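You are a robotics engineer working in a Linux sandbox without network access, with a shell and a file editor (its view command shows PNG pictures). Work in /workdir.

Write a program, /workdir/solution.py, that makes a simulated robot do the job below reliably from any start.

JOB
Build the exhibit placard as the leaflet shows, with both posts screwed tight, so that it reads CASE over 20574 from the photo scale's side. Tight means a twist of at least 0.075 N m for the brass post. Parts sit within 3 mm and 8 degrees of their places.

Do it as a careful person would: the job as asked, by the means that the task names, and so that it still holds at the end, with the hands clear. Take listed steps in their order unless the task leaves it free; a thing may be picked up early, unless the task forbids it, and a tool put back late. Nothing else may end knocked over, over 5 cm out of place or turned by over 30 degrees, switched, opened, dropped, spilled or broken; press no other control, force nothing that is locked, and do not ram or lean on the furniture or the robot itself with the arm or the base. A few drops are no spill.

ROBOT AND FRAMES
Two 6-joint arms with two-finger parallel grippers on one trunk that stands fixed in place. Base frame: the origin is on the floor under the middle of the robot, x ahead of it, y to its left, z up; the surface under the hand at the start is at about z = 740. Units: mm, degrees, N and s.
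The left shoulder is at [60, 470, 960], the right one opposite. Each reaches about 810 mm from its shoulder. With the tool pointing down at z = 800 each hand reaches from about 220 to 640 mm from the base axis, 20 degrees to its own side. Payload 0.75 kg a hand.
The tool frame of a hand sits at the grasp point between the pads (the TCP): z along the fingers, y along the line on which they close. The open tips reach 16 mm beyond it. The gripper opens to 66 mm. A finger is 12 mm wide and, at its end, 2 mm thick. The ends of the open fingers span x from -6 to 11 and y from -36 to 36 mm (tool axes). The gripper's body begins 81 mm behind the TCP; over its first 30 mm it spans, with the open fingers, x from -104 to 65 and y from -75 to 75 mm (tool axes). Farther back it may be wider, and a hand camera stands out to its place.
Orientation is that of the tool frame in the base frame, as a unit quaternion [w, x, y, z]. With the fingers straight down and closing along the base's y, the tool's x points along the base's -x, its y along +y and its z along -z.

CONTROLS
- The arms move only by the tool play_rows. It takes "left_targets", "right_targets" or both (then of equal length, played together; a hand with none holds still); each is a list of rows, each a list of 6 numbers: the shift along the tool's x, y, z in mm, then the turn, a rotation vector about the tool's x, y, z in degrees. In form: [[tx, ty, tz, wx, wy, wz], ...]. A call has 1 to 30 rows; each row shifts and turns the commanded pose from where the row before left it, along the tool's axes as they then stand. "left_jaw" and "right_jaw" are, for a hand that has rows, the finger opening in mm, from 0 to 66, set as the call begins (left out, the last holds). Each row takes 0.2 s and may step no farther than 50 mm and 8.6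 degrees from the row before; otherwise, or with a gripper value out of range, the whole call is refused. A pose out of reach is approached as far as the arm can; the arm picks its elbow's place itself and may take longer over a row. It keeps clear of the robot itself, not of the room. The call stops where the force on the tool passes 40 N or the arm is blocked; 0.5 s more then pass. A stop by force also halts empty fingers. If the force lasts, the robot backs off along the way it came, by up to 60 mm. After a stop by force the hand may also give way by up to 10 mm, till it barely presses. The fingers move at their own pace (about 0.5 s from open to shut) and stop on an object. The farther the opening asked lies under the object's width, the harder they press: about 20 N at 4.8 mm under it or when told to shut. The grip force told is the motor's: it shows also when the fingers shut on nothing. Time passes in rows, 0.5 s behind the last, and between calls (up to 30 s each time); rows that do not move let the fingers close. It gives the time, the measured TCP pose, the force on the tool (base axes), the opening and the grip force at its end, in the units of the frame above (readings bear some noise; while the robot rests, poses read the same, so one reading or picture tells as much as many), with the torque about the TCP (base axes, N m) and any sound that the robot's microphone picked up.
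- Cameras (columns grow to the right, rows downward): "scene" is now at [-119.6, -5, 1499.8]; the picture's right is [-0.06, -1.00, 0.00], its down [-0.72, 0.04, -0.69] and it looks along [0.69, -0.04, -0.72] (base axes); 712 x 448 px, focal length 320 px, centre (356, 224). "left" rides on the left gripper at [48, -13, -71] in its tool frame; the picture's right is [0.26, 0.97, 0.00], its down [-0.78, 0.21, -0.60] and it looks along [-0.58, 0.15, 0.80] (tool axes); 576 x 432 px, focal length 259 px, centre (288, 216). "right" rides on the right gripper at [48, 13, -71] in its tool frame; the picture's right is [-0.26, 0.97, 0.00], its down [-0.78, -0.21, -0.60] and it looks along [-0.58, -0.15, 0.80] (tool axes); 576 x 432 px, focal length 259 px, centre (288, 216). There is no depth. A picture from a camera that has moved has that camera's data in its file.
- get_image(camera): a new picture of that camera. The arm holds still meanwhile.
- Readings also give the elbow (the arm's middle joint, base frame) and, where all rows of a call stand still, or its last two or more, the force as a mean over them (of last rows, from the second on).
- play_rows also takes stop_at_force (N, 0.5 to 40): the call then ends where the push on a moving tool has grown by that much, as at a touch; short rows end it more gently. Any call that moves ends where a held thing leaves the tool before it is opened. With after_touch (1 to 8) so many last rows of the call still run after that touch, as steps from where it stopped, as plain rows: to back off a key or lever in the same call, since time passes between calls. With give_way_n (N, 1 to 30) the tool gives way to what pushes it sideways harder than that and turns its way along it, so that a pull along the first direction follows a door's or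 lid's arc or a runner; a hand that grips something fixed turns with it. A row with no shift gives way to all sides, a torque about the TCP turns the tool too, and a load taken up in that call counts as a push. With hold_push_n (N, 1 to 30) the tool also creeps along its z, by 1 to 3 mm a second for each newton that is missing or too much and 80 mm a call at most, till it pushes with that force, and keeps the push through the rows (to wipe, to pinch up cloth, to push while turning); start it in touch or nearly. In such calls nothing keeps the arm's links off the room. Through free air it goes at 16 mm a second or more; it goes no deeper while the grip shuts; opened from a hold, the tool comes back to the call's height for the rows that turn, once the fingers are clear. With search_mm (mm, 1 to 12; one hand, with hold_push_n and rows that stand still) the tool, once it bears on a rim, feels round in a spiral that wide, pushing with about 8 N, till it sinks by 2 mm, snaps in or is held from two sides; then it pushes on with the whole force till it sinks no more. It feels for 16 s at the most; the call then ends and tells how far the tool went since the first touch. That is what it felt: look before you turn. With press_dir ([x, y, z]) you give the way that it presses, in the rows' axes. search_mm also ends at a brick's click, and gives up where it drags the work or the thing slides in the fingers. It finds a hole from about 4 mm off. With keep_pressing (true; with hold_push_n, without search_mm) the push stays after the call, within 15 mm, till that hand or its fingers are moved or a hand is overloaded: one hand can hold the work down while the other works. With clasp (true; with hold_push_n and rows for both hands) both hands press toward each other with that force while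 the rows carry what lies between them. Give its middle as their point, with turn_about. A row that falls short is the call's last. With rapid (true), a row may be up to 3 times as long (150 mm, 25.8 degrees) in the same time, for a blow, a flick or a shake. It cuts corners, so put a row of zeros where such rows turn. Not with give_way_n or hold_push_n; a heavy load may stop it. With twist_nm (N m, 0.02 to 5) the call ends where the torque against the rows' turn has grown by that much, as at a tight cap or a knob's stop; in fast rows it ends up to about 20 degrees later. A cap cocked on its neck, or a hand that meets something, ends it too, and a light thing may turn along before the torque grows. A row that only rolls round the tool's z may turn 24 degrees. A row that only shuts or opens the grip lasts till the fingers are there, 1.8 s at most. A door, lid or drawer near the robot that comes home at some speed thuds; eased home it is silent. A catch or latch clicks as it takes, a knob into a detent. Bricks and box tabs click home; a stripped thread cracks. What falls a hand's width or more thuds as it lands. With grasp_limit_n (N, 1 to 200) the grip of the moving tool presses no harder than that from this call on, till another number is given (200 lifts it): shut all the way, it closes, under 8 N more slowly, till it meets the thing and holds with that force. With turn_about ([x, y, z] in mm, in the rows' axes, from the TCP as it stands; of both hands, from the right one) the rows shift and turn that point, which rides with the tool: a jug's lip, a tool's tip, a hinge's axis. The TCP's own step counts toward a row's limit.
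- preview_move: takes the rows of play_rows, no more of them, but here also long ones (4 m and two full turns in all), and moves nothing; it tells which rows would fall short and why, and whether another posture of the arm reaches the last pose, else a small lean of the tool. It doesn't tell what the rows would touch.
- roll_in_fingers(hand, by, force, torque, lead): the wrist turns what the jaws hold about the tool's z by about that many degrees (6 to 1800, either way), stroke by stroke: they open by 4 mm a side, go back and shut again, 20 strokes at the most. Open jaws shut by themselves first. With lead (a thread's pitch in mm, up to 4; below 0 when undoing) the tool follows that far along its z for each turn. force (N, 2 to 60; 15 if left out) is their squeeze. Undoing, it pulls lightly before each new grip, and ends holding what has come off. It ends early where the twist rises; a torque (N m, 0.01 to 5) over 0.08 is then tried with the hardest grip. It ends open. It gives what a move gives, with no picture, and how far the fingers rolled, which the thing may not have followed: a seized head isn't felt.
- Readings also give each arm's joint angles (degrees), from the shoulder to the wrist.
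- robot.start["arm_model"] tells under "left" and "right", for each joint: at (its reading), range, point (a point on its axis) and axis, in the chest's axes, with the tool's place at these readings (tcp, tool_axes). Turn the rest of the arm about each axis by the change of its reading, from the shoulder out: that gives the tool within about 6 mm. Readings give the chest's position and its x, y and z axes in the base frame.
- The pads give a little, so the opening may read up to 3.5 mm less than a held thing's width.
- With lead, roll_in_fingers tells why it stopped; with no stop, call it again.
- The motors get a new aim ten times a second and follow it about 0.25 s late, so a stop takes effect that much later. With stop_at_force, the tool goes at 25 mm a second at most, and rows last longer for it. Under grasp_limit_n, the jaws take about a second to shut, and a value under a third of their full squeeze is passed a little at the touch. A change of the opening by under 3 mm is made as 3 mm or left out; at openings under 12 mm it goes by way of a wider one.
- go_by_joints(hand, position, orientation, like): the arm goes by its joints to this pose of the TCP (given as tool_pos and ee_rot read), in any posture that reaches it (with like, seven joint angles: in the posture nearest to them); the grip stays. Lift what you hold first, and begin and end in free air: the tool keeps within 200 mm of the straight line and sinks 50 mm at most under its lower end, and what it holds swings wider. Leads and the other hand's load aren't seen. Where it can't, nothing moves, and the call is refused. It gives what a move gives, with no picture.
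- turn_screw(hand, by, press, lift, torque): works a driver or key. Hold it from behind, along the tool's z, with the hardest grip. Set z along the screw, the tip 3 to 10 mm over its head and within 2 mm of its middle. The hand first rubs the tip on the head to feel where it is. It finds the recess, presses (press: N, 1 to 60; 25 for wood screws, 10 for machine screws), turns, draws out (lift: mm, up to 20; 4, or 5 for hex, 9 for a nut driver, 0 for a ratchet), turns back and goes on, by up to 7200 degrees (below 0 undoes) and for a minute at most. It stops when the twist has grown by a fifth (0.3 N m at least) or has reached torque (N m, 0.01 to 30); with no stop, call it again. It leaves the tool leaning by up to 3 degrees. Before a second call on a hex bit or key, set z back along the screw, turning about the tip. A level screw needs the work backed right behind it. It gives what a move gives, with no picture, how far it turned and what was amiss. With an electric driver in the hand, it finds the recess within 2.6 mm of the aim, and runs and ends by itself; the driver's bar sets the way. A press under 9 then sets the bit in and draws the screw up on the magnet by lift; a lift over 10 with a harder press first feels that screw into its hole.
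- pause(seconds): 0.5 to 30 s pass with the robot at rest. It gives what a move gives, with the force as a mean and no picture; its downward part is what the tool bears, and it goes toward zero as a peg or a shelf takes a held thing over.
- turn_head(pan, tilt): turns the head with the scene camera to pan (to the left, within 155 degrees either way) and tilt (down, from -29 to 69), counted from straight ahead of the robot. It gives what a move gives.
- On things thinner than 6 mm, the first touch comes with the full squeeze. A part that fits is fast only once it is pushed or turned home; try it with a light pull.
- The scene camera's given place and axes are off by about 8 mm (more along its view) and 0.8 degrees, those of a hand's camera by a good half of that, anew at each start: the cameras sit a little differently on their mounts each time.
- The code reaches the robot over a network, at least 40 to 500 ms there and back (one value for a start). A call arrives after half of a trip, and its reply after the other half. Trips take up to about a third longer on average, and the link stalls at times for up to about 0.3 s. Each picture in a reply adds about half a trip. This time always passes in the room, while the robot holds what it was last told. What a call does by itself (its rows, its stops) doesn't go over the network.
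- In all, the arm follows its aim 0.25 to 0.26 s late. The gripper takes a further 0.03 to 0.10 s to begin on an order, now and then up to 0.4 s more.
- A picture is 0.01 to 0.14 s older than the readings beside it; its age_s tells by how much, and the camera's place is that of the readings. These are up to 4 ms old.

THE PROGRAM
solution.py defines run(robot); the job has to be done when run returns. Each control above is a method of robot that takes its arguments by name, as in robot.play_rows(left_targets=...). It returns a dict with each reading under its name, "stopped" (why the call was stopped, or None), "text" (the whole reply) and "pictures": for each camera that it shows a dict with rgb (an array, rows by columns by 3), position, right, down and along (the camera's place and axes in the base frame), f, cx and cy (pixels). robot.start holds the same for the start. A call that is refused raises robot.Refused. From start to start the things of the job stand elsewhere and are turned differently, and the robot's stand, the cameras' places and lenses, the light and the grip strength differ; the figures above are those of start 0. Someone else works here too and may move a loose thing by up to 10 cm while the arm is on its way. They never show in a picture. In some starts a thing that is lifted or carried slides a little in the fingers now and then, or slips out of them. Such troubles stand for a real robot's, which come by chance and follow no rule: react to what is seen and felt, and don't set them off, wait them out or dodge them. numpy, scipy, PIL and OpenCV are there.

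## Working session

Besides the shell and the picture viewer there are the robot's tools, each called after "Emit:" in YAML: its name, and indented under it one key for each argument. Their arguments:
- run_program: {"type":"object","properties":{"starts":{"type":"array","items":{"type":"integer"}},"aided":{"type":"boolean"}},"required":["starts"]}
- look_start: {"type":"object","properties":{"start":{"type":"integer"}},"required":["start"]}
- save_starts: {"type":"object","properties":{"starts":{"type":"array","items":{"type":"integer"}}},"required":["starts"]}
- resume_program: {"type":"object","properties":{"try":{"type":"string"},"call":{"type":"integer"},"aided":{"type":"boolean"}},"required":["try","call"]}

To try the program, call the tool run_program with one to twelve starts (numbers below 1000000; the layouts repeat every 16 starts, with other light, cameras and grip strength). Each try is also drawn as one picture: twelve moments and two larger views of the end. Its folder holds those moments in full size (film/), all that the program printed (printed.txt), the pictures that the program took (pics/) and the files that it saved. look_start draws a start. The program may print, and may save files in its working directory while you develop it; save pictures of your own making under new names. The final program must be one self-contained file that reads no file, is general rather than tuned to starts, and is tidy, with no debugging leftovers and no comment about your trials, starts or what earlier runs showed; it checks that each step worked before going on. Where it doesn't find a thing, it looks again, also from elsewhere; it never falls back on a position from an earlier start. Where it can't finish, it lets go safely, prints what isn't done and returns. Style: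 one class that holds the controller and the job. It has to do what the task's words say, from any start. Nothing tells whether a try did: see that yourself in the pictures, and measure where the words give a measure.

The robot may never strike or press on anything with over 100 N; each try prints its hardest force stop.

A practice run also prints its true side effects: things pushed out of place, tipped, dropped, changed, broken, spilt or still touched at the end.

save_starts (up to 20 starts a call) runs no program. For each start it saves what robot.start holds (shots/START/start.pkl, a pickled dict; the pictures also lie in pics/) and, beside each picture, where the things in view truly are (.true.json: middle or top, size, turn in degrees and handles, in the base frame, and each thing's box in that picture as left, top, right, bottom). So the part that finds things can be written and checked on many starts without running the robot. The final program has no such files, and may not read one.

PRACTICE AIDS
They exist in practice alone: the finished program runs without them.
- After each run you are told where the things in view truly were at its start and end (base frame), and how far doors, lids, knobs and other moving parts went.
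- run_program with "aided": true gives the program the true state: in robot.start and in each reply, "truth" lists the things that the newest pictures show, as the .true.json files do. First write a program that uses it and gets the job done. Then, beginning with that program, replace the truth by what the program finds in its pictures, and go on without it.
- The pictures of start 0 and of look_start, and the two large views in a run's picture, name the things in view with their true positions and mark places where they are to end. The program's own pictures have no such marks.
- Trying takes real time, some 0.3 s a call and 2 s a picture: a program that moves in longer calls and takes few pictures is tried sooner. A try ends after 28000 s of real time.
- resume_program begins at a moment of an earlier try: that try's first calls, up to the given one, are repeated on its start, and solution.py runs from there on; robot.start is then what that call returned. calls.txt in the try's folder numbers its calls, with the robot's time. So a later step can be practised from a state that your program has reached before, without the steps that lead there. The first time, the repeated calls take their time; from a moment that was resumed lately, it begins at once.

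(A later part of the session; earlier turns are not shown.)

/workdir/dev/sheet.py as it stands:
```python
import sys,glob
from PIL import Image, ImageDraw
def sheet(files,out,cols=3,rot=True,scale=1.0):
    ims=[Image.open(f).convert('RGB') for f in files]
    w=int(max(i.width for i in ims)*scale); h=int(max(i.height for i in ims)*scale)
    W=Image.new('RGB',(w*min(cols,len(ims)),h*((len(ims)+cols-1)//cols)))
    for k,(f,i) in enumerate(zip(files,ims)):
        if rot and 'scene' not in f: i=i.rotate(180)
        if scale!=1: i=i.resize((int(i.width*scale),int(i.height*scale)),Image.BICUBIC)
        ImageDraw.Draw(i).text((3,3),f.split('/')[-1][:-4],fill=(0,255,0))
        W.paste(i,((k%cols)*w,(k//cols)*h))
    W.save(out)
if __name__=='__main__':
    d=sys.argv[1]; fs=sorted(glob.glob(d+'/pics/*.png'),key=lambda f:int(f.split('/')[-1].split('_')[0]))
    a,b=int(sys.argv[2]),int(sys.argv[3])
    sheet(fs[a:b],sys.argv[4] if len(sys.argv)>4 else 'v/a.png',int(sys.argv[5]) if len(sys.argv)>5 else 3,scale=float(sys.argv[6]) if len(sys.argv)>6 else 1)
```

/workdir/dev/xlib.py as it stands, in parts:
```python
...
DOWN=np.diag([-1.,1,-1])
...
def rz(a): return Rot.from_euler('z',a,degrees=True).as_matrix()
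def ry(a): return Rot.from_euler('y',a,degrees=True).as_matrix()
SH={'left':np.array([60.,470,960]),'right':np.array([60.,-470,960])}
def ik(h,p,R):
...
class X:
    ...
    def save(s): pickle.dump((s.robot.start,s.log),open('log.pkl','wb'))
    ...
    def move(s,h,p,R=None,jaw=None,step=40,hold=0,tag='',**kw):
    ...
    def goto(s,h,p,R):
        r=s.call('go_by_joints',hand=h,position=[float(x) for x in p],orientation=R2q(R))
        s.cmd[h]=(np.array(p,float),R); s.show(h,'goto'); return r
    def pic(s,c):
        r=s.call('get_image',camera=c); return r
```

View /workdir/v/a.png

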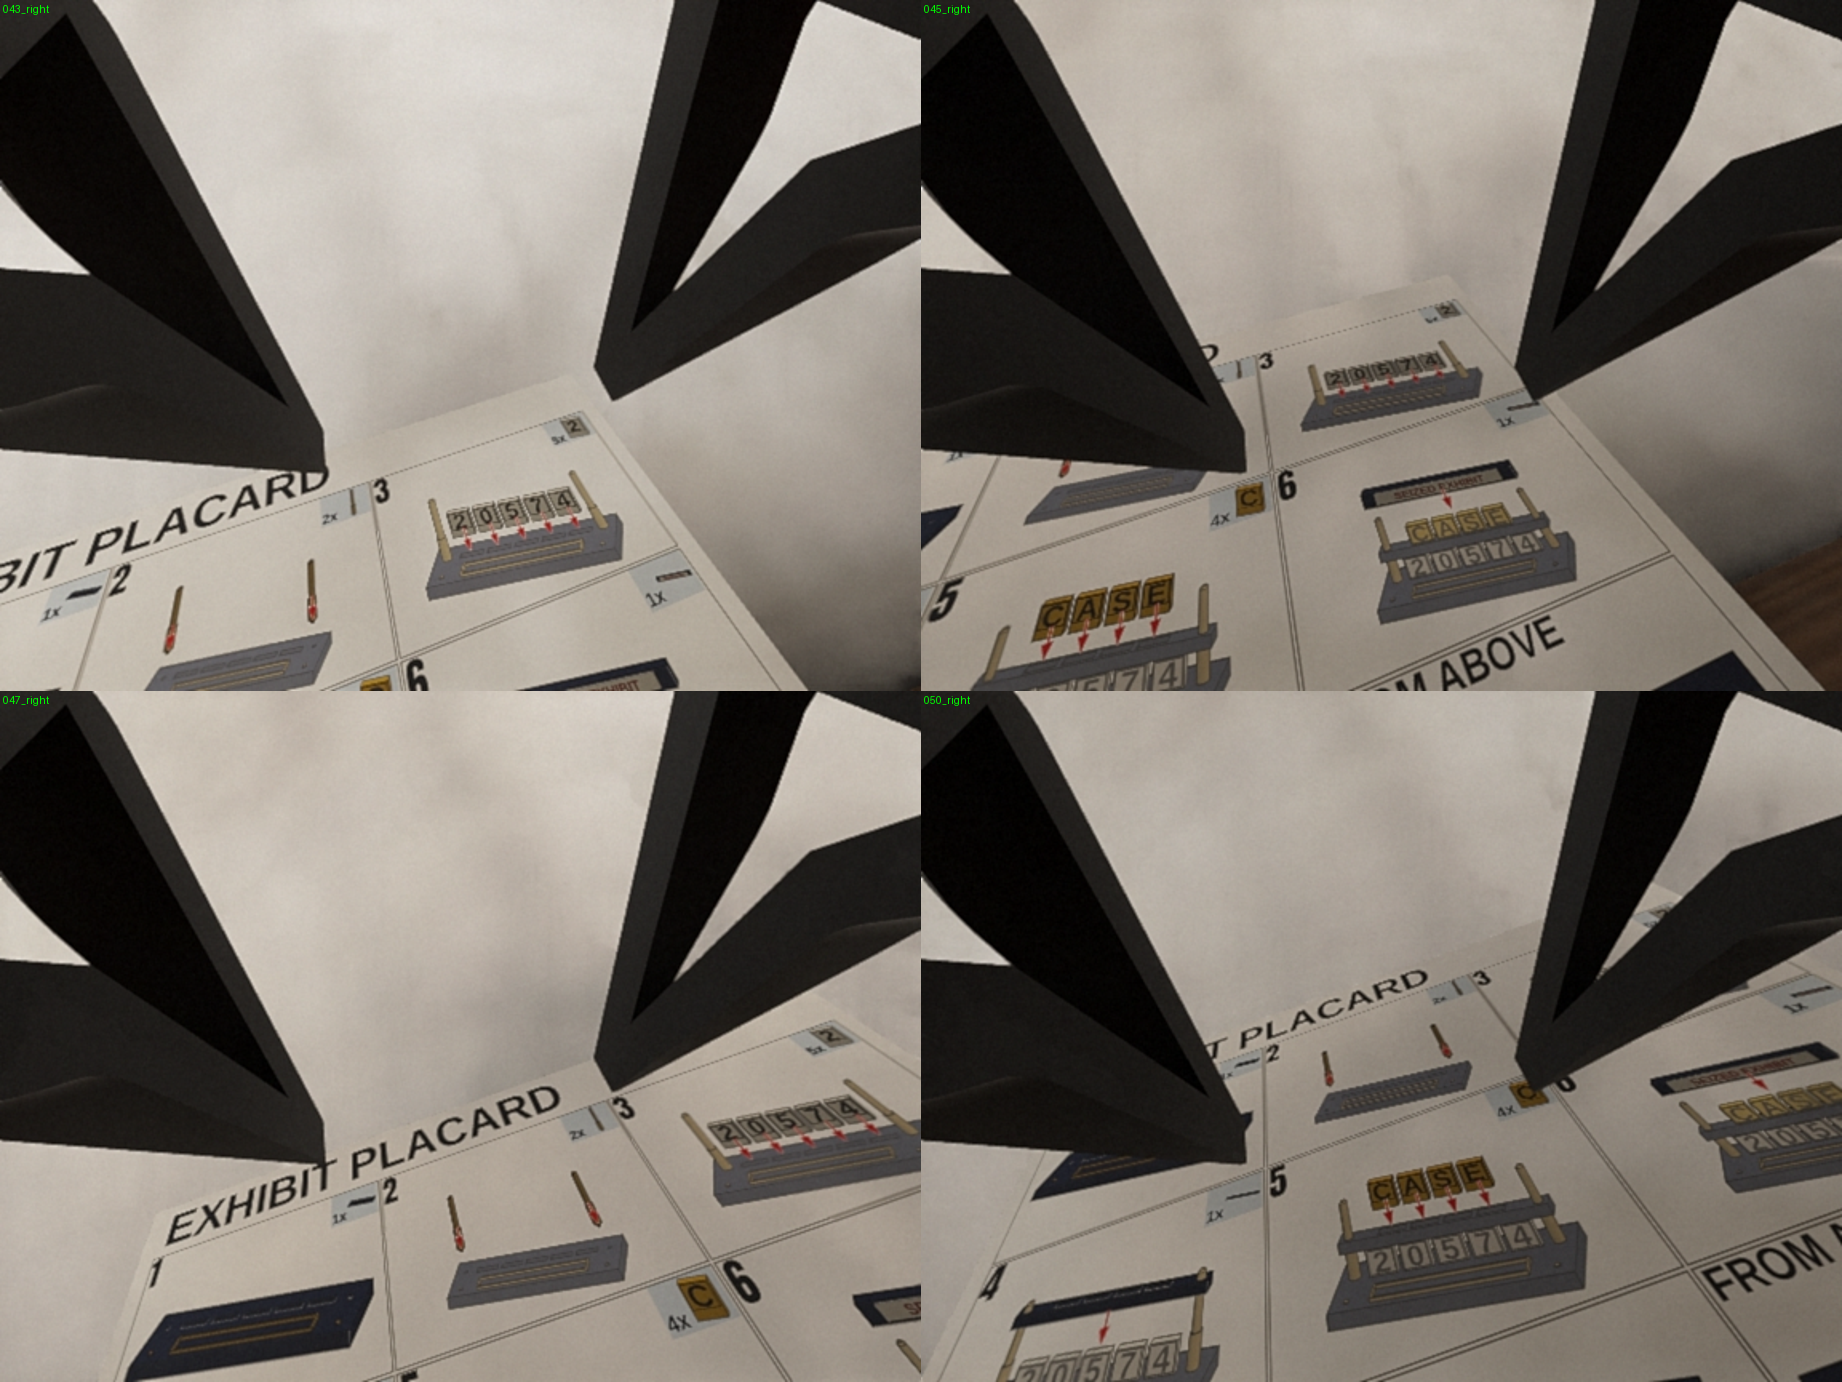

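```bash
cd /workdir; python3 dev/sheet.py runs/004_start0 7 16 v/a.png 3 1.15; python3 dev/sheet.py runs/004_start0 16 28 v/b.png 3 1.15
```

```text
(no output)
```

View /workdir/v/a.png

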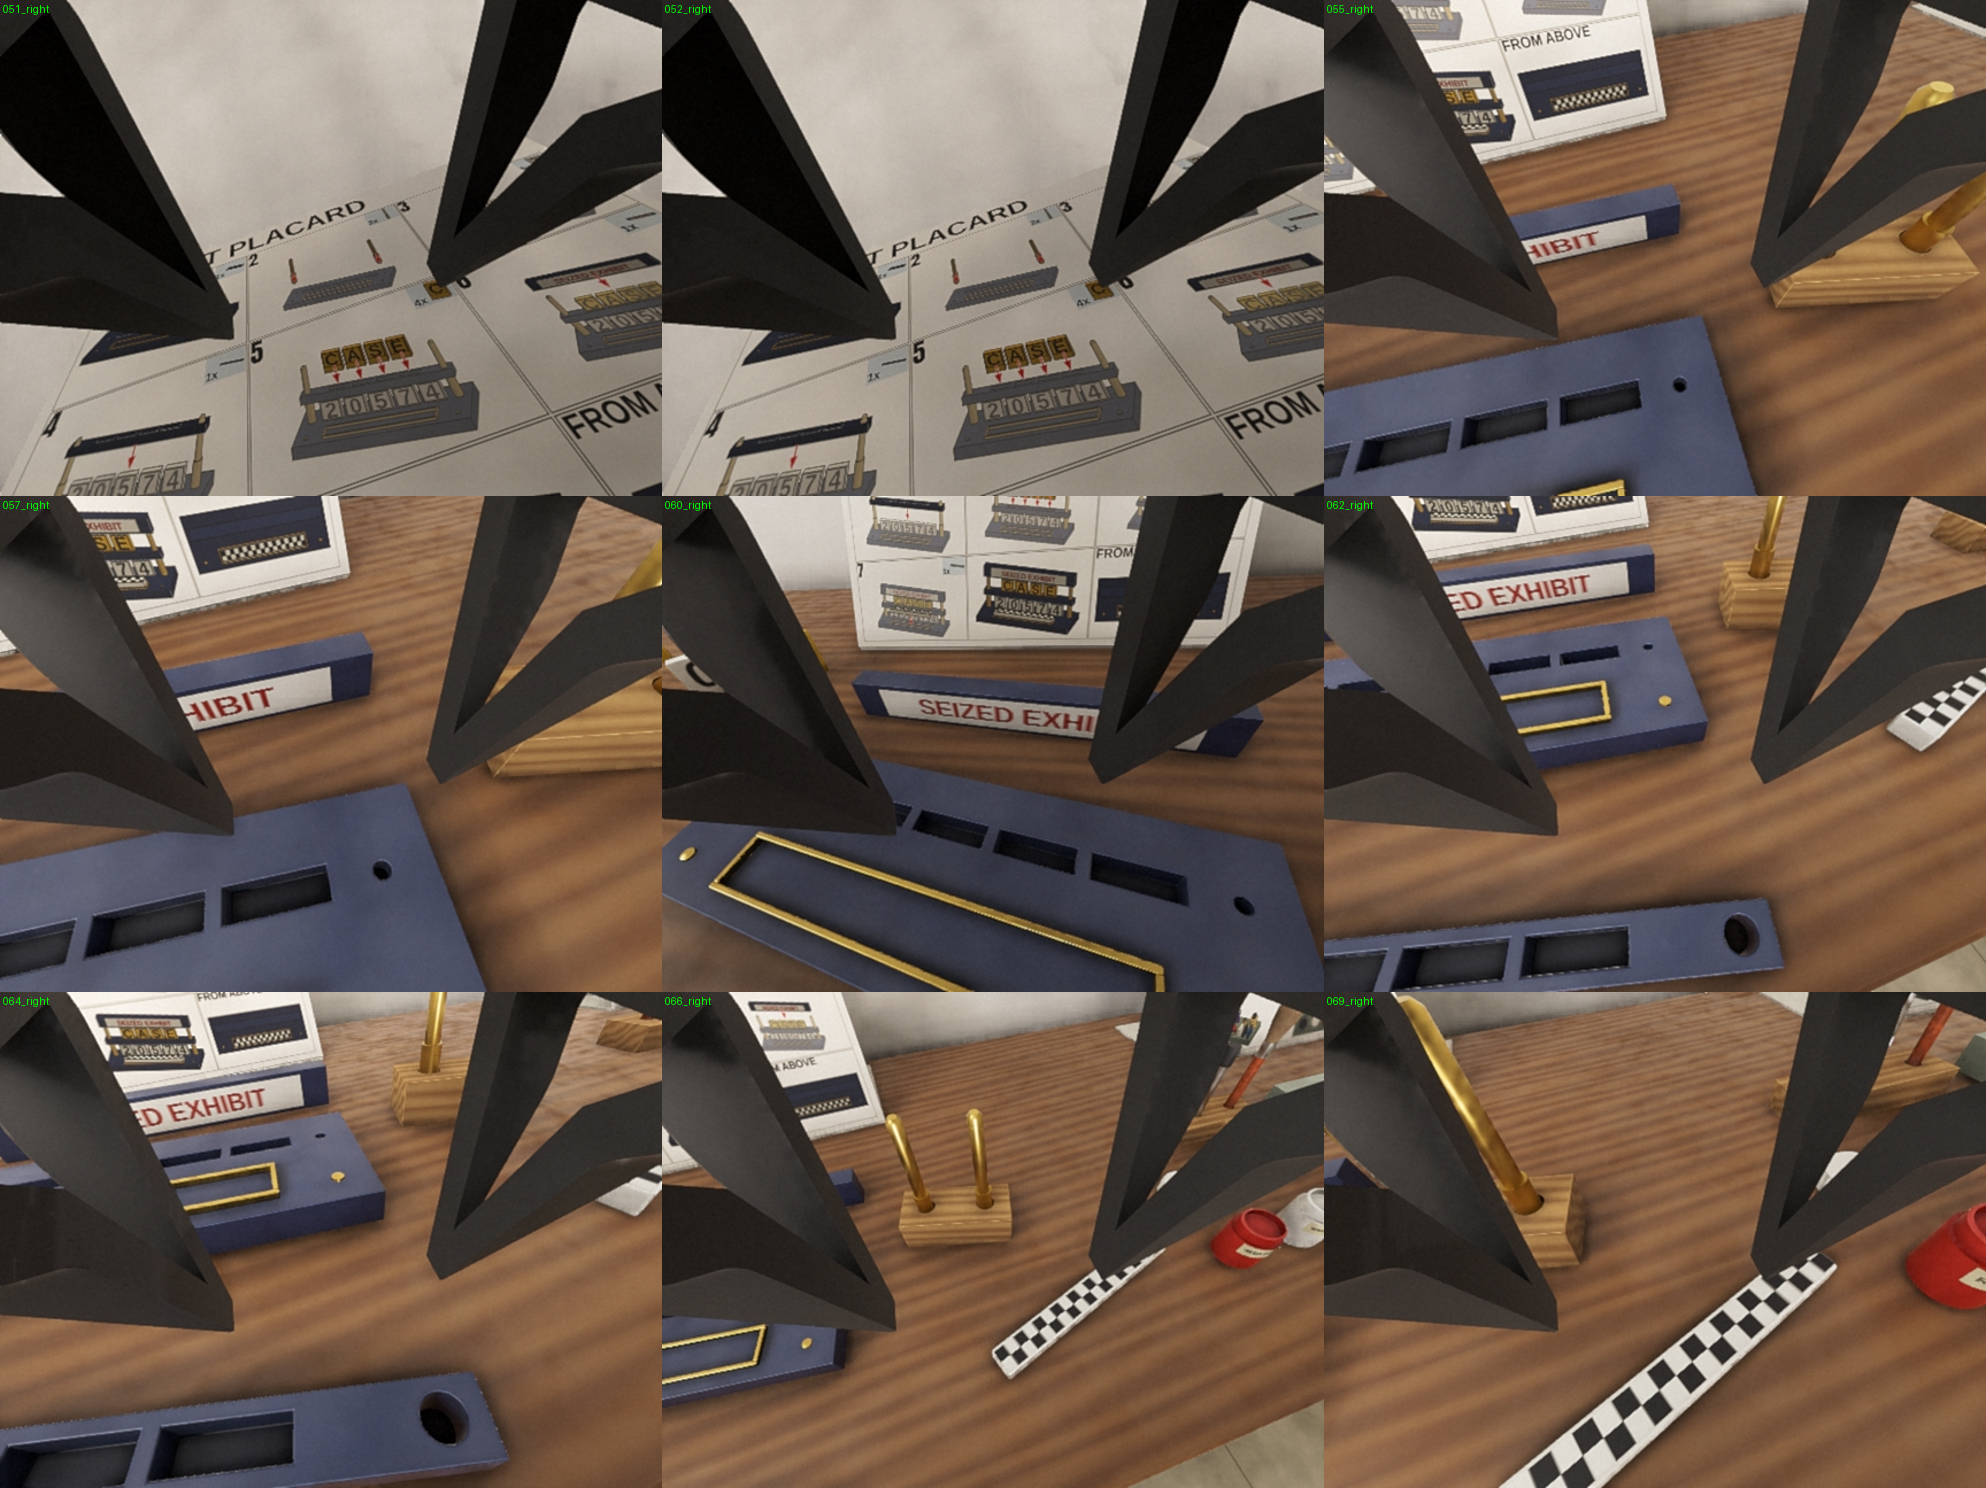

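View /workdir/v/b.png

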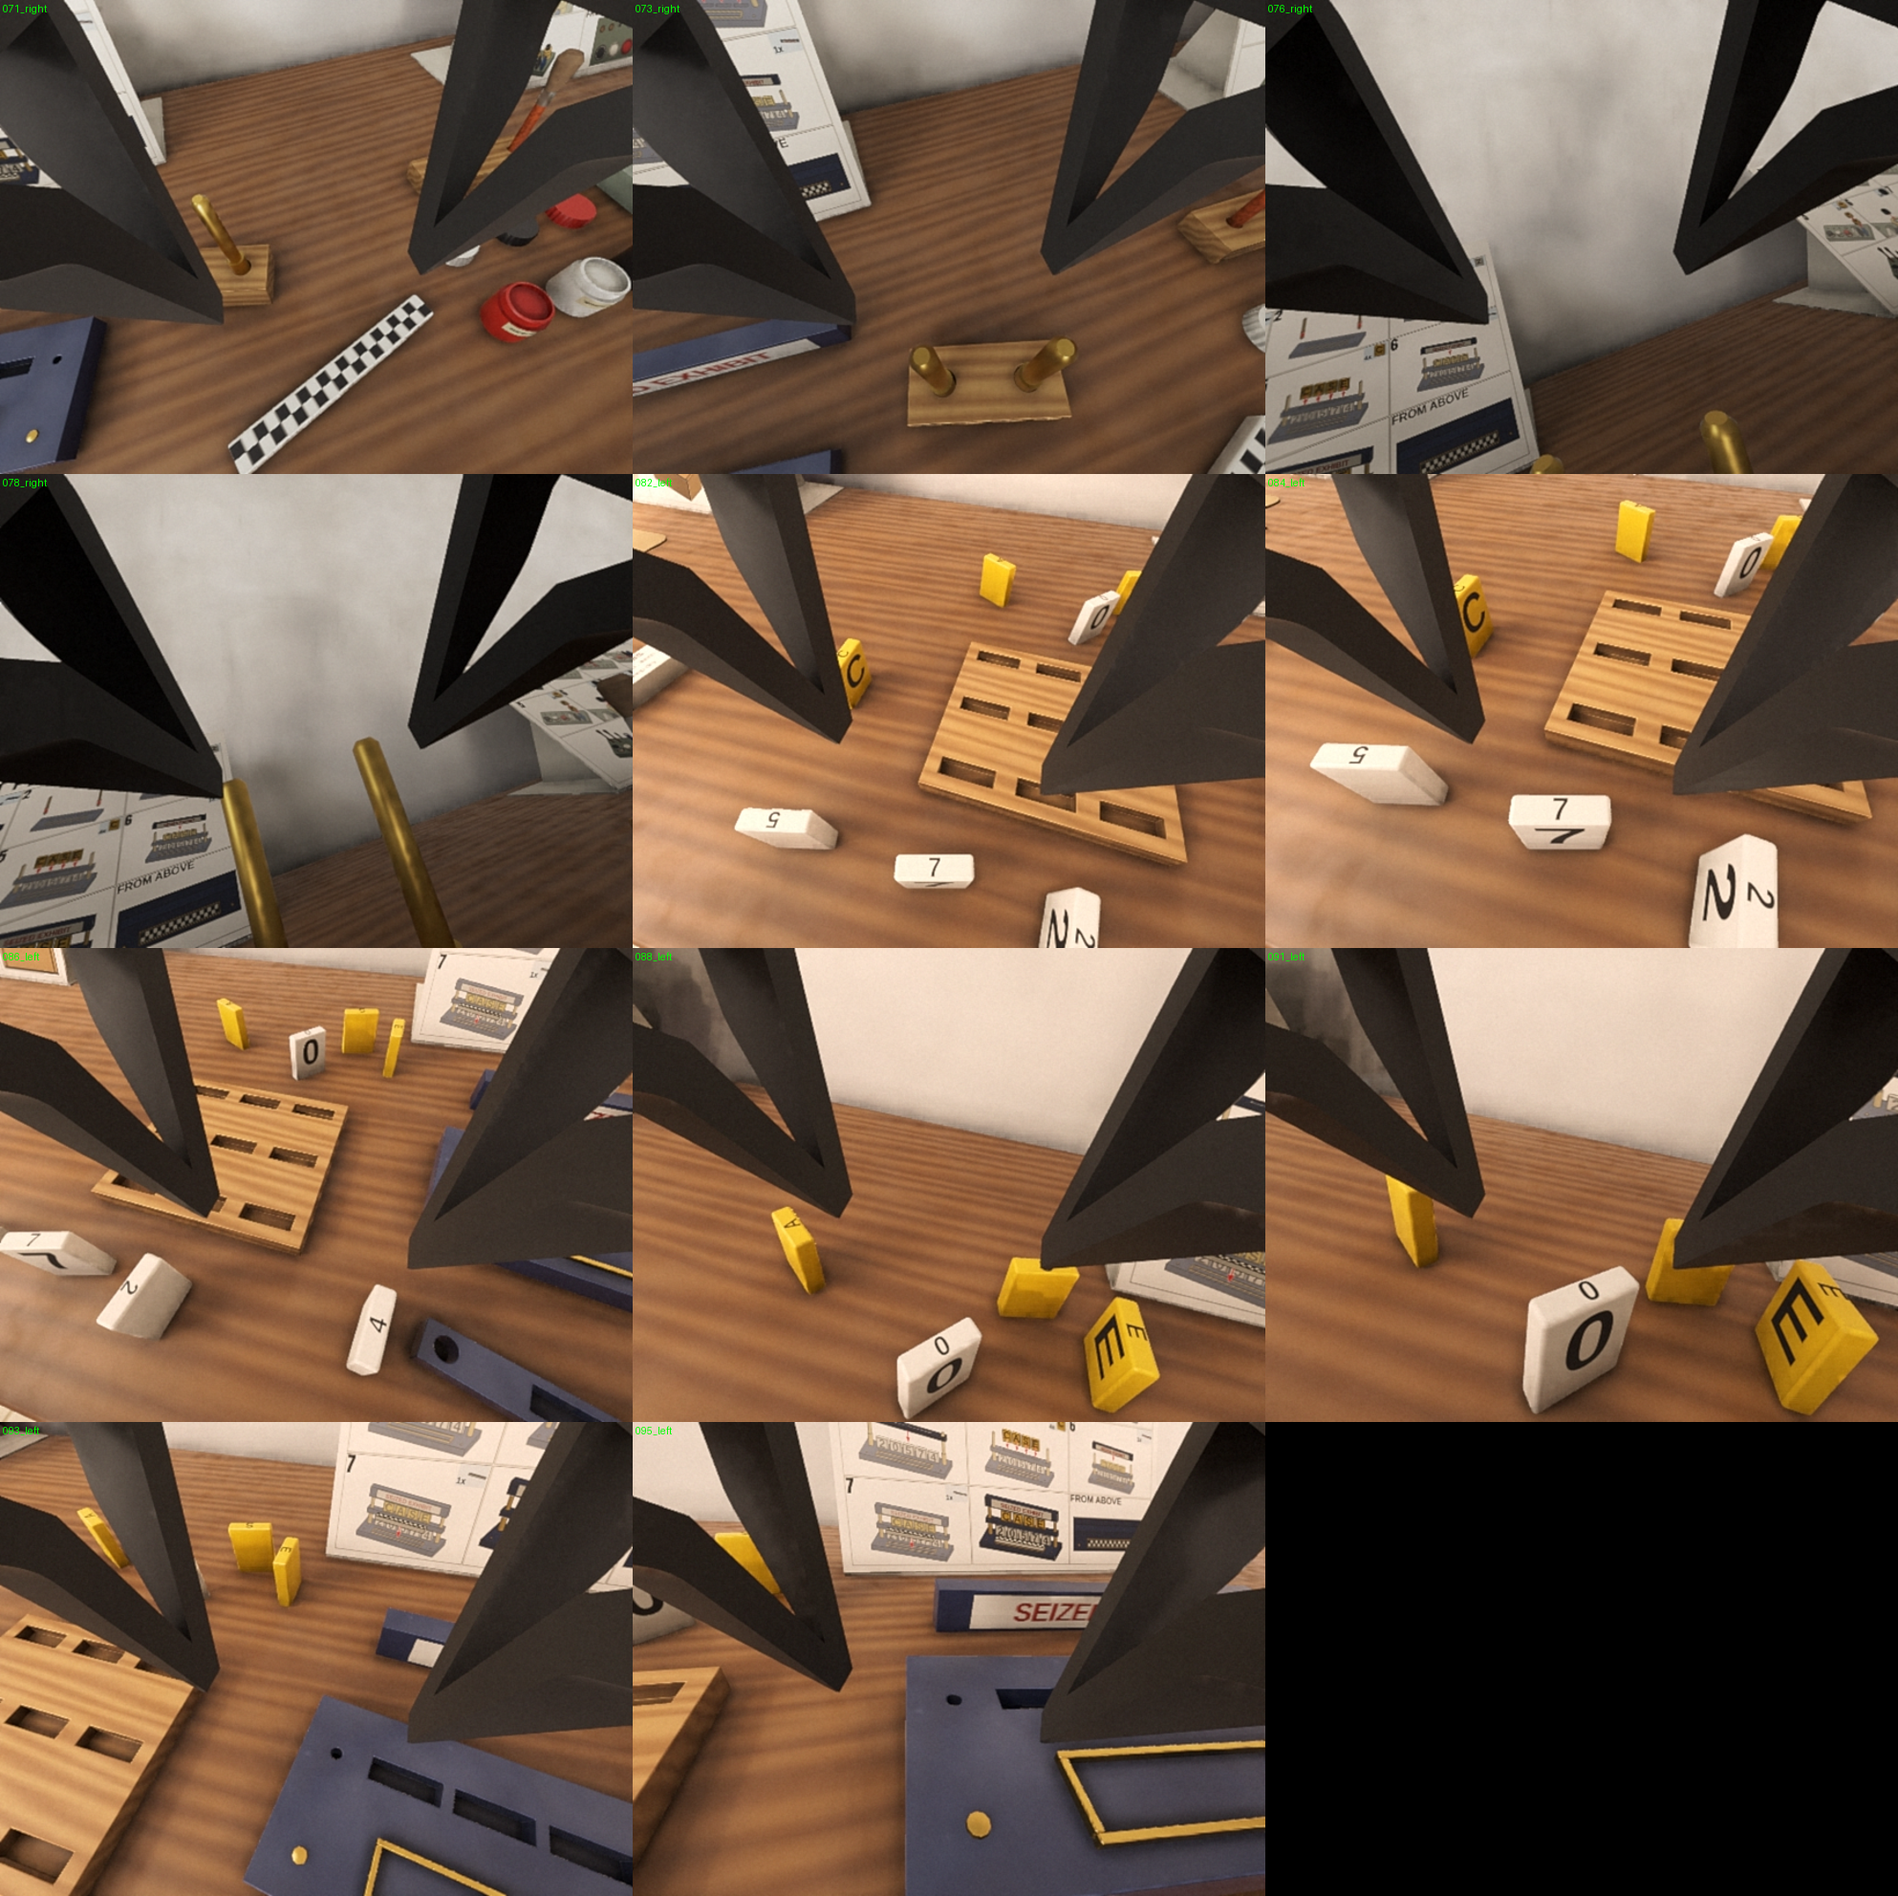

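```bash
cd /workdir; cat > dev/util.py <<'EOF'
import sys,pickle,glob,numpy as np,cv2
sys.path.insert(0,'/workdir/dev')
from xlib import *
def pics(run):
    st,log=pickle.load(open(f'/workdir/runs/{run}/log.pkl','rb'))
    out=[]
    for name,a,r in log:
        if name=='get_image':
            p=dict(r['pictures'][a['camera']]); p['cam']=a['camera']; p['r']=r; out.append(p)
    return out
def camT(p):
    T=np.eye(4); T[:3,:3]=Rot.from_matrix(np.array([p['right'],p['down'],p['along']]).T).as_matrix(); T[:3,3]=p['position']; return T
def proj(T,p,P):
    q=(np.atleast_2d(P)-T[:3,3])@T[:3,:3]
    return np.c_[p['cx']-.5+p['f']*q[:,0]/q[:,2],p['cy']-.5+p['f']*q[:,1]/q[:,2]]
def zoom(p,box,k,out,grid=10):
    x0,y0,x1,y1=box
    im=cv2.resize(p['rgb'][y0:y1,x0:x1,::-1],None,fx=k,fy=k,interpolation=cv2.INTER_CUBIC)
    for x in range((x0//grid+1)*grid,x1,grid):
        X=int((x-x0+.5)*k); cv2.line(im,(X,0),(X,6),(0,255,0)); 
        if x%(2*grid)==0: cv2.putText(im,str(x),(X-10,18),0,.35,(0,255,0))
    for y in range((y0//grid+1)*grid,y1,grid):
        Y=int((y-y0+.5)*k); cv2.line(im,(0,Y),(6,Y),(0,255,0))
        if y%(2*grid)==0: cv2.putText(im,str(y),(8,Y+4),0,.35,(0,255,0))
    if out: cv2.imwrite(out,im)
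    return im
def rect(p,T,O,ex,ey,xr,yr,k,grid=10):
    xs=np.arange(xr[0],xr[1],1/k); ys=np.arange(yr[1],yr[0],-1/k)
    X,Y=np.meshgrid(xs,ys)
    P=np.array(O)+X.reshape(-1,1)*np.array(ex)+Y.reshape(-1,1)*np.array(ey)
    uv=proj(T,p,P).astype(np.float32).reshape(X.shape+(2,))
    im=cv2.remap(np.ascontiguousarray(p['rgb'][:,:,::-1]),uv[...,0],uv[...,1],cv2.INTER_CUBIC)
    if grid:
      for x in range(int(np.ceil(xr[0]/grid))*grid,int(xr[1]),grid):
        Xp=int(round((x-xr[0])*k)); cv2.putText(im,str(x),(Xp-10,12),0,.33,(0,255,0))
        for y in range(int(np.ceil(yr[0]/grid))*grid,int(yr[1]),grid):
            Yp=int(round((yr[1]-y)*k)); cv2.circle(im,(Xp,Yp),1,(0,255,0),-1)
            cv2.putText(im,str(y),(0,Yp+4),0,.33,(0,255,0))
    return im
EOF
python3 - <<'EOF'
import sys; sys.path.insert(0,'dev')
from util import *
from PIL import Image
W=Image.new('RGB',(576*4,432*4))
for s in range(16):
    W.paste(Image.open(f'shots/{s}/pics/000_right.png').rotate(180),((s%4)*576,(s//4)*432))
W.resize((1728,1296)).save('v/a.png')
EOF
```

```text
(no output)
```

View /workdir/v/a.png

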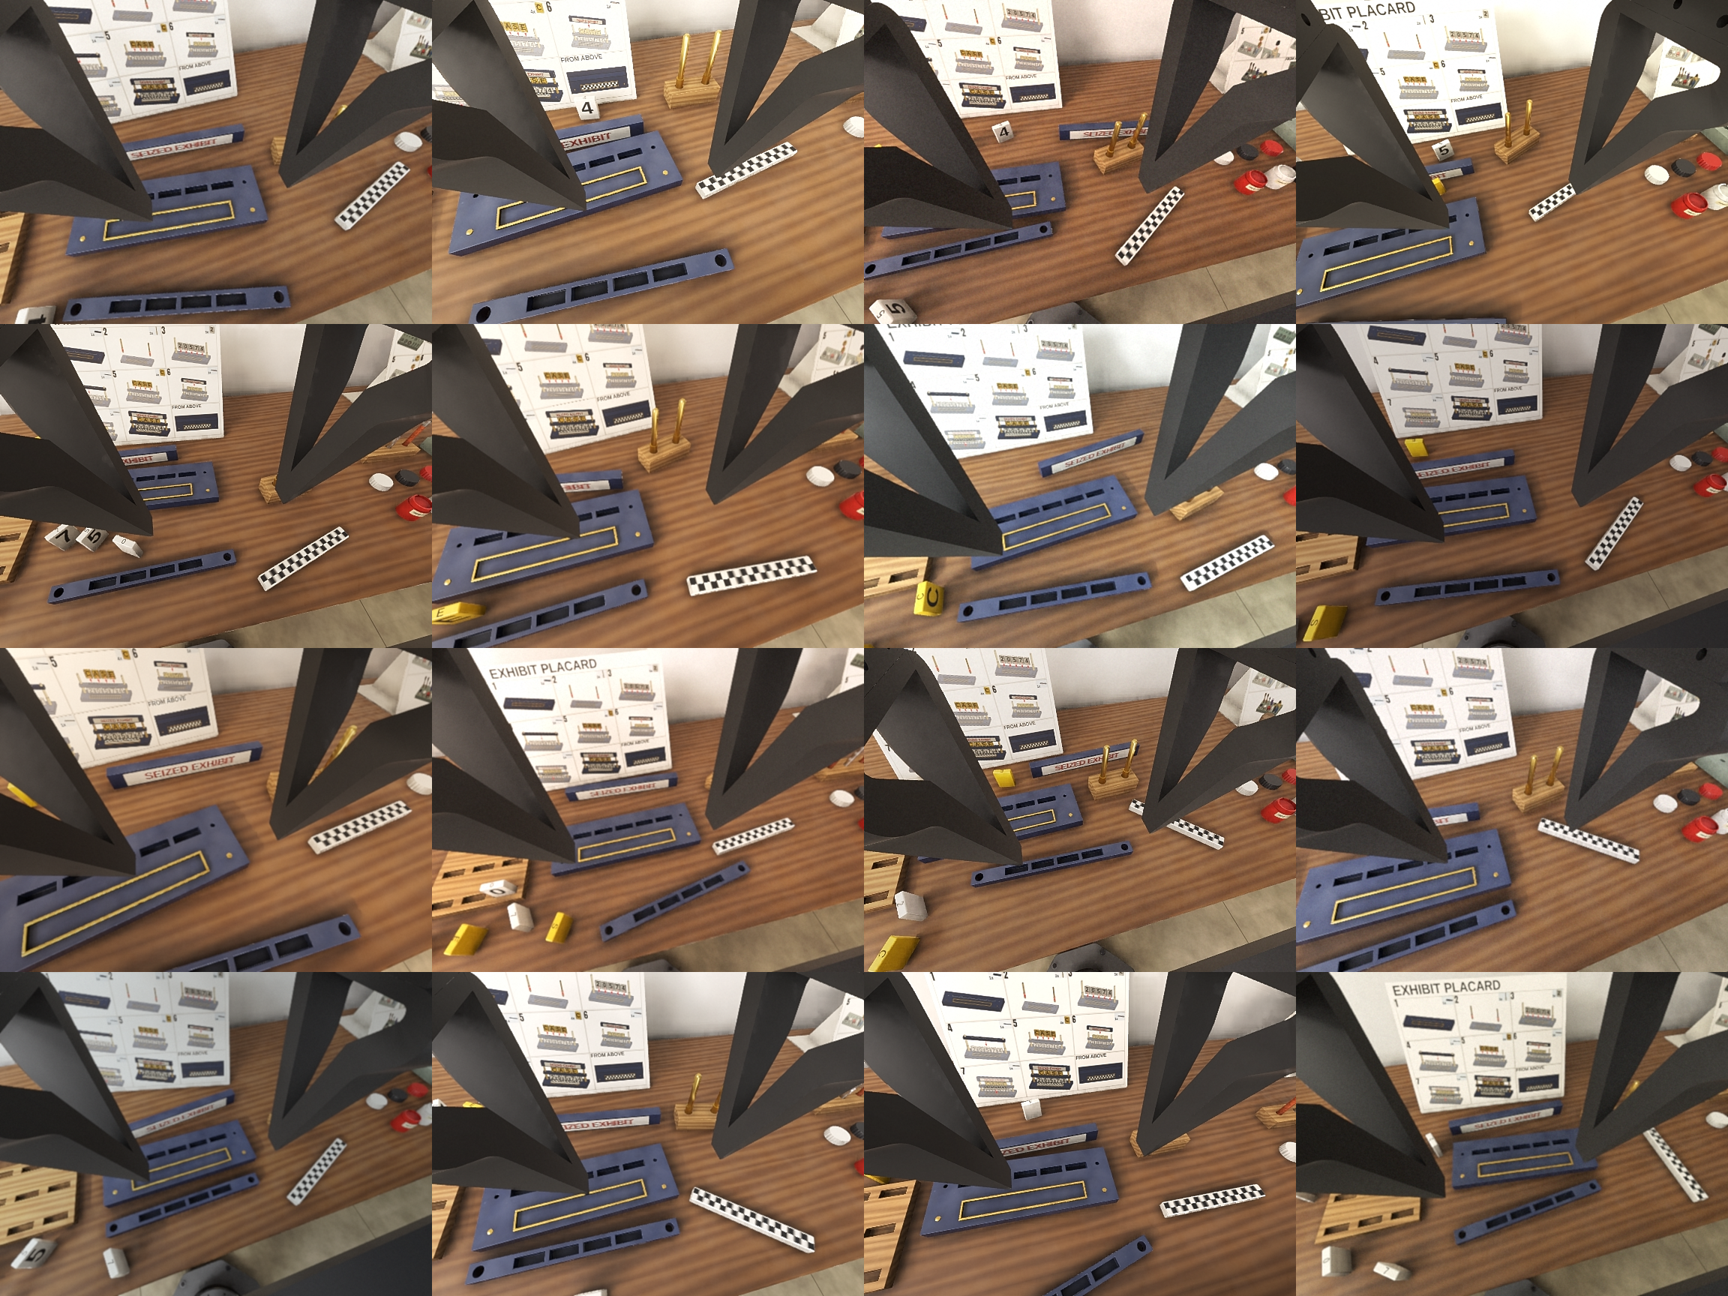

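```bash
cd /workdir; python3 - <<'EOF'
import sys; sys.path.insert(0,'dev')
from util import *
P=pics('004_start0')
ims=[]
a=np.radians(-96); ex=[np.cos(a),np.sin(a),0]; ey=[-np.sin(a),np.cos(a),0]
for i in (6,8,24):
    ims.append(rect(P[i],camT(P[i]),[445,-22,764],ex,ey,(-190,190),(-70,80),4,grid=20))
cv2.imwrite('v/a.png',np.vstack(ims))
EOF
```

```text
Traceback (most recent call last):
  File "<stdin>", line 7, in <module>
IndexError: list index out of range
```

View /workdir/v/a.png

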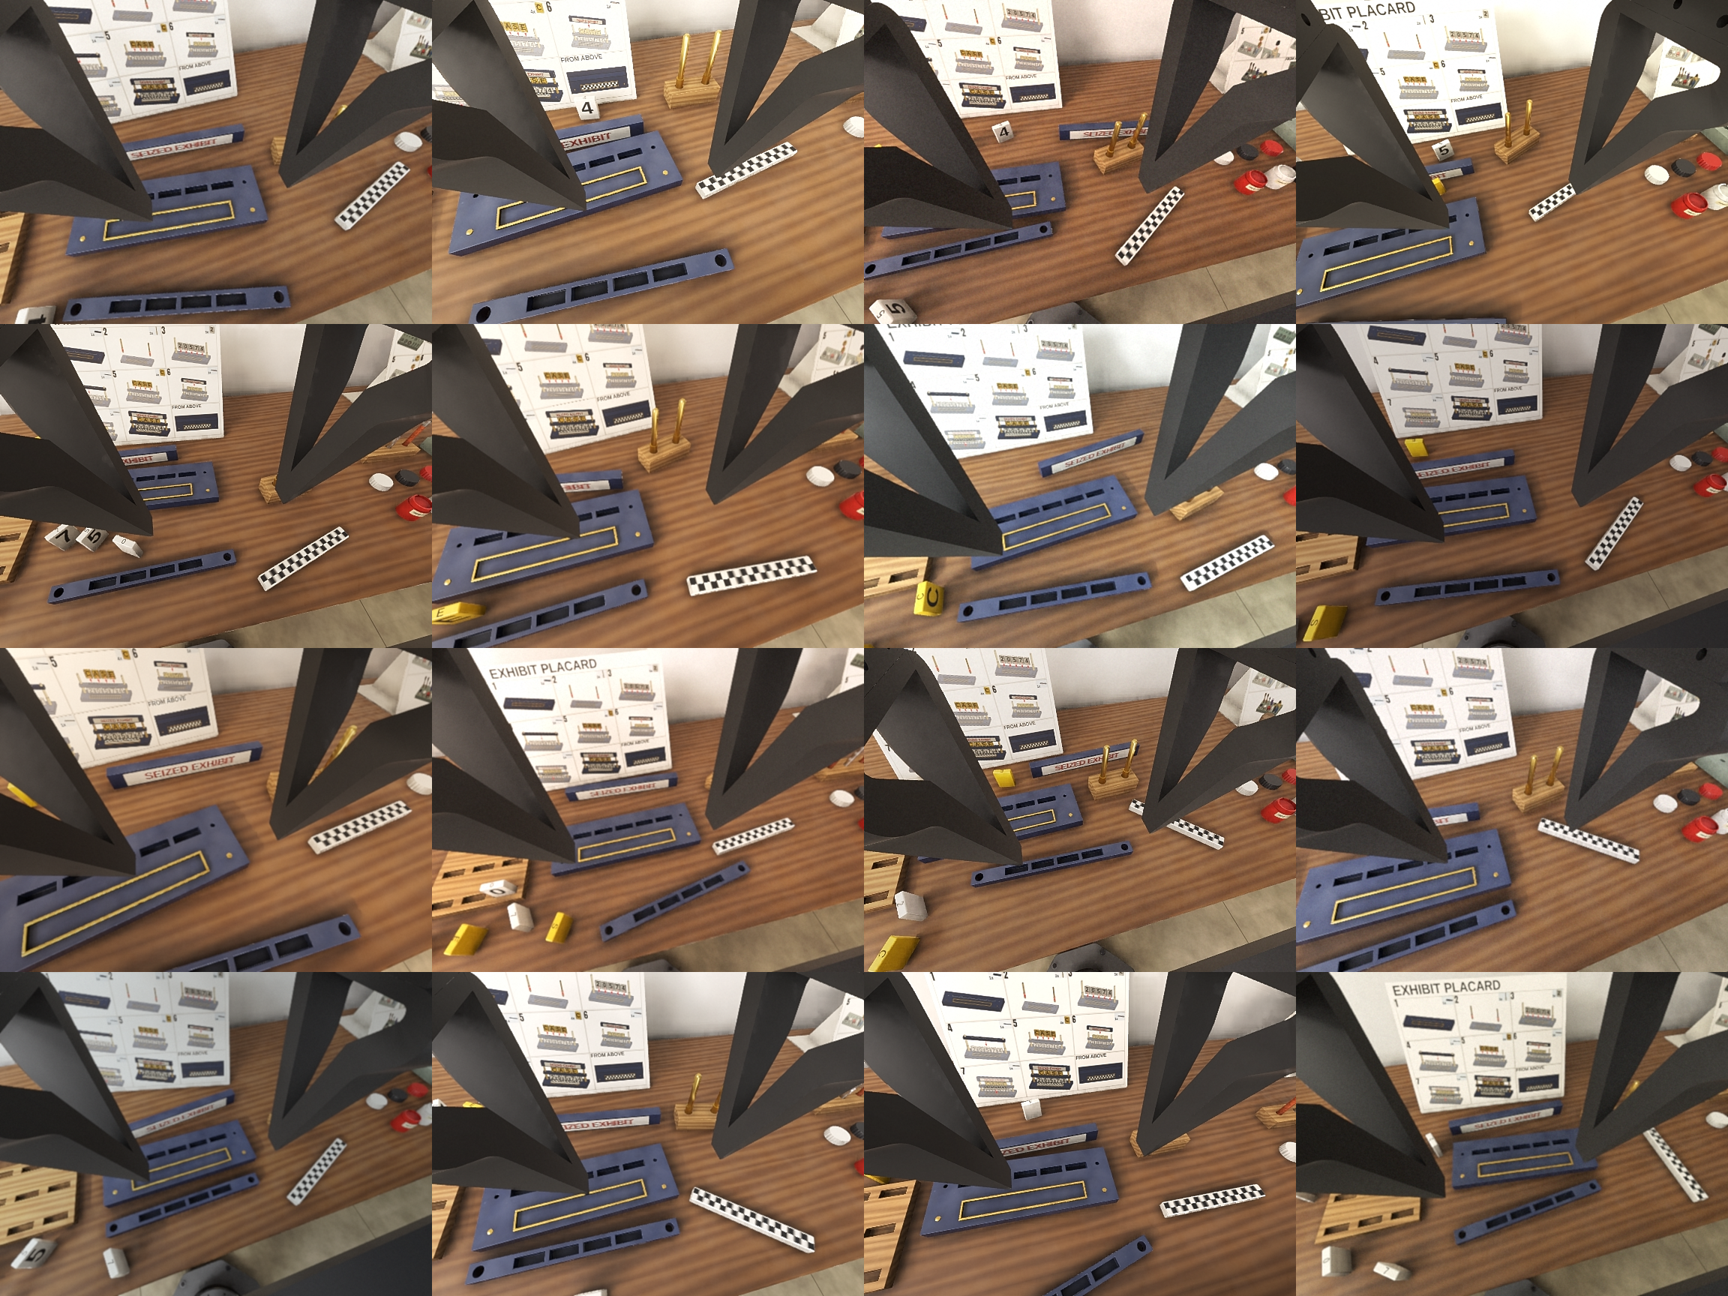

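```bash
cd /workdir; python3 - <<'EOF'
import sys; sys.path.insert(0,'dev')
from util import *
P=pics('004_start0')
ims=[]
a=np.radians(-96); ex=[np.cos(a),np.sin(a),0]; ey=[-np.sin(a),np.cos(a),0]
for i in (6,8,22):
    ims.append(rect(P[i],camT(P[i]),[445,-22,764],ex,ey,(-190,190),(-70,80),3,grid=20))
cv2.imwrite('v/a.png',np.vstack(ims))
EOF
```

```text
(no output)
```

View /workdir/v/a.png

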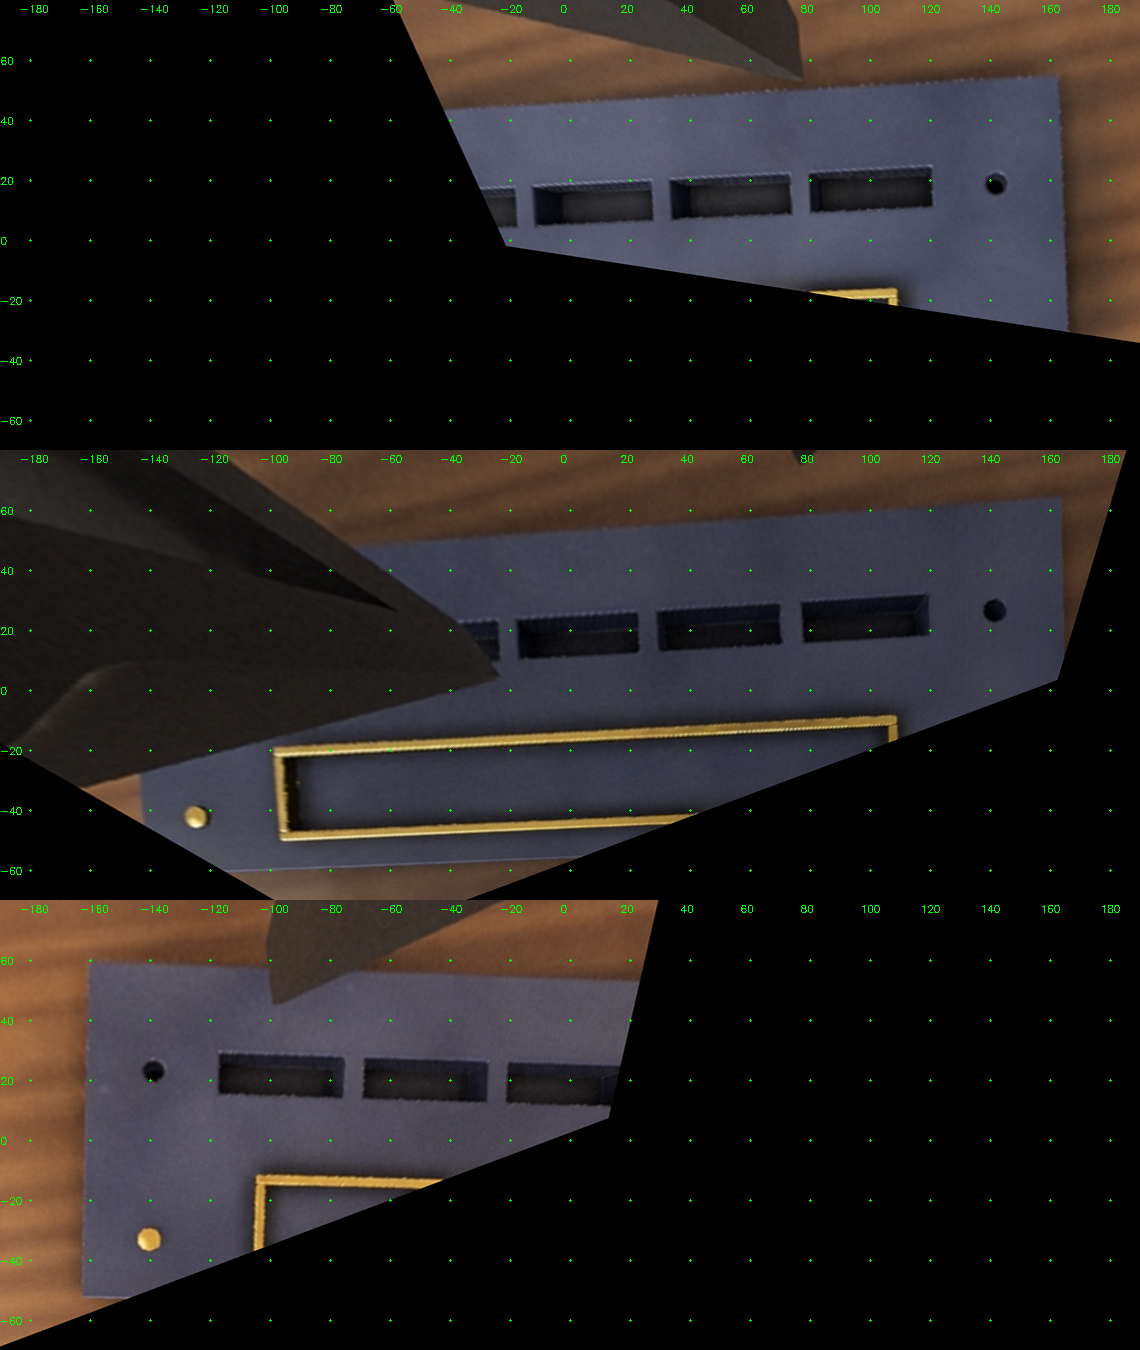

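```bash
cd /workdir; cat > dev/e2.py <<'EOF'
def run(robot):
    x=X(robot)
    rng=np.random.default_rng(1)
    try:
        B=[t for t in robot.start['truth'] if t['name']=='placard base'][0]; c=np.array(B['centre'])
        park={'left':[330,480,1020],'right':[330,-480,1020]}
        for h in SH:
            x.move(h,park[h],DOWN)
        x.pic('scene')
        for h in SH:
            sg=1 if h=='left' else -1
            x.move(h,[480,sg*430,1130],ry(-75)@DOWN)
            for g in (66,52,40,26,12,0):
                x.move(h,x.cmd[h][0],jaw=g,hold=3); x.pic(h)
            x.move(h,[400,sg*300,980],DOWN,jaw=66)
            n=0
            while n<22:
                yaw=-sg*45+rng.uniform(-110,110); lean=rng.uniform(0,35); ld=rng.uniform(-40,40)-sg*45
                R=rz(ld)@ry(-lean)@rz(yaw-ld)@DOWN
                tgt=c+np.array([rng.uniform(-40,40),rng.uniform(-100,100),10])
                d=R@np.array([-.25,sg*.05,1]); d/=np.linalg.norm(d)
                p=tgt-d*rng.uniform(130,280)-R@np.array([48,-sg*13,-71])
                j,dd=ik(h,p,R)
                if j is None or dd>598 or p[2]<(845 if p[1]>-100 else 915) or abs(j[6])>160 or j[5]>120: continue
                mid=(x.cmd[h][0]+p)/2; mid[2]=max(mid[2],930); mid[:2]=mid[:2]*.8+SH[h][:2]*.2
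                Rm=x.cmd[h][1]@Rot.from_rotvec(Rot.from_matrix(x.cmd[h][1].T@R).as_rotvec()/2).as_matrix()
                x.move(h,mid,Rm); x.move(h,p,R,hold=2); x.pic(h); n+=1
            x.move(h,[400,sg*300,980],rz(-sg*45)@DOWN)
            x.move(h,park[h],DOWN)
    finally:
        x.save()
EOF
cat dev/xlib.py dev/e2.py > solution.py
```

```text
(no output)
```

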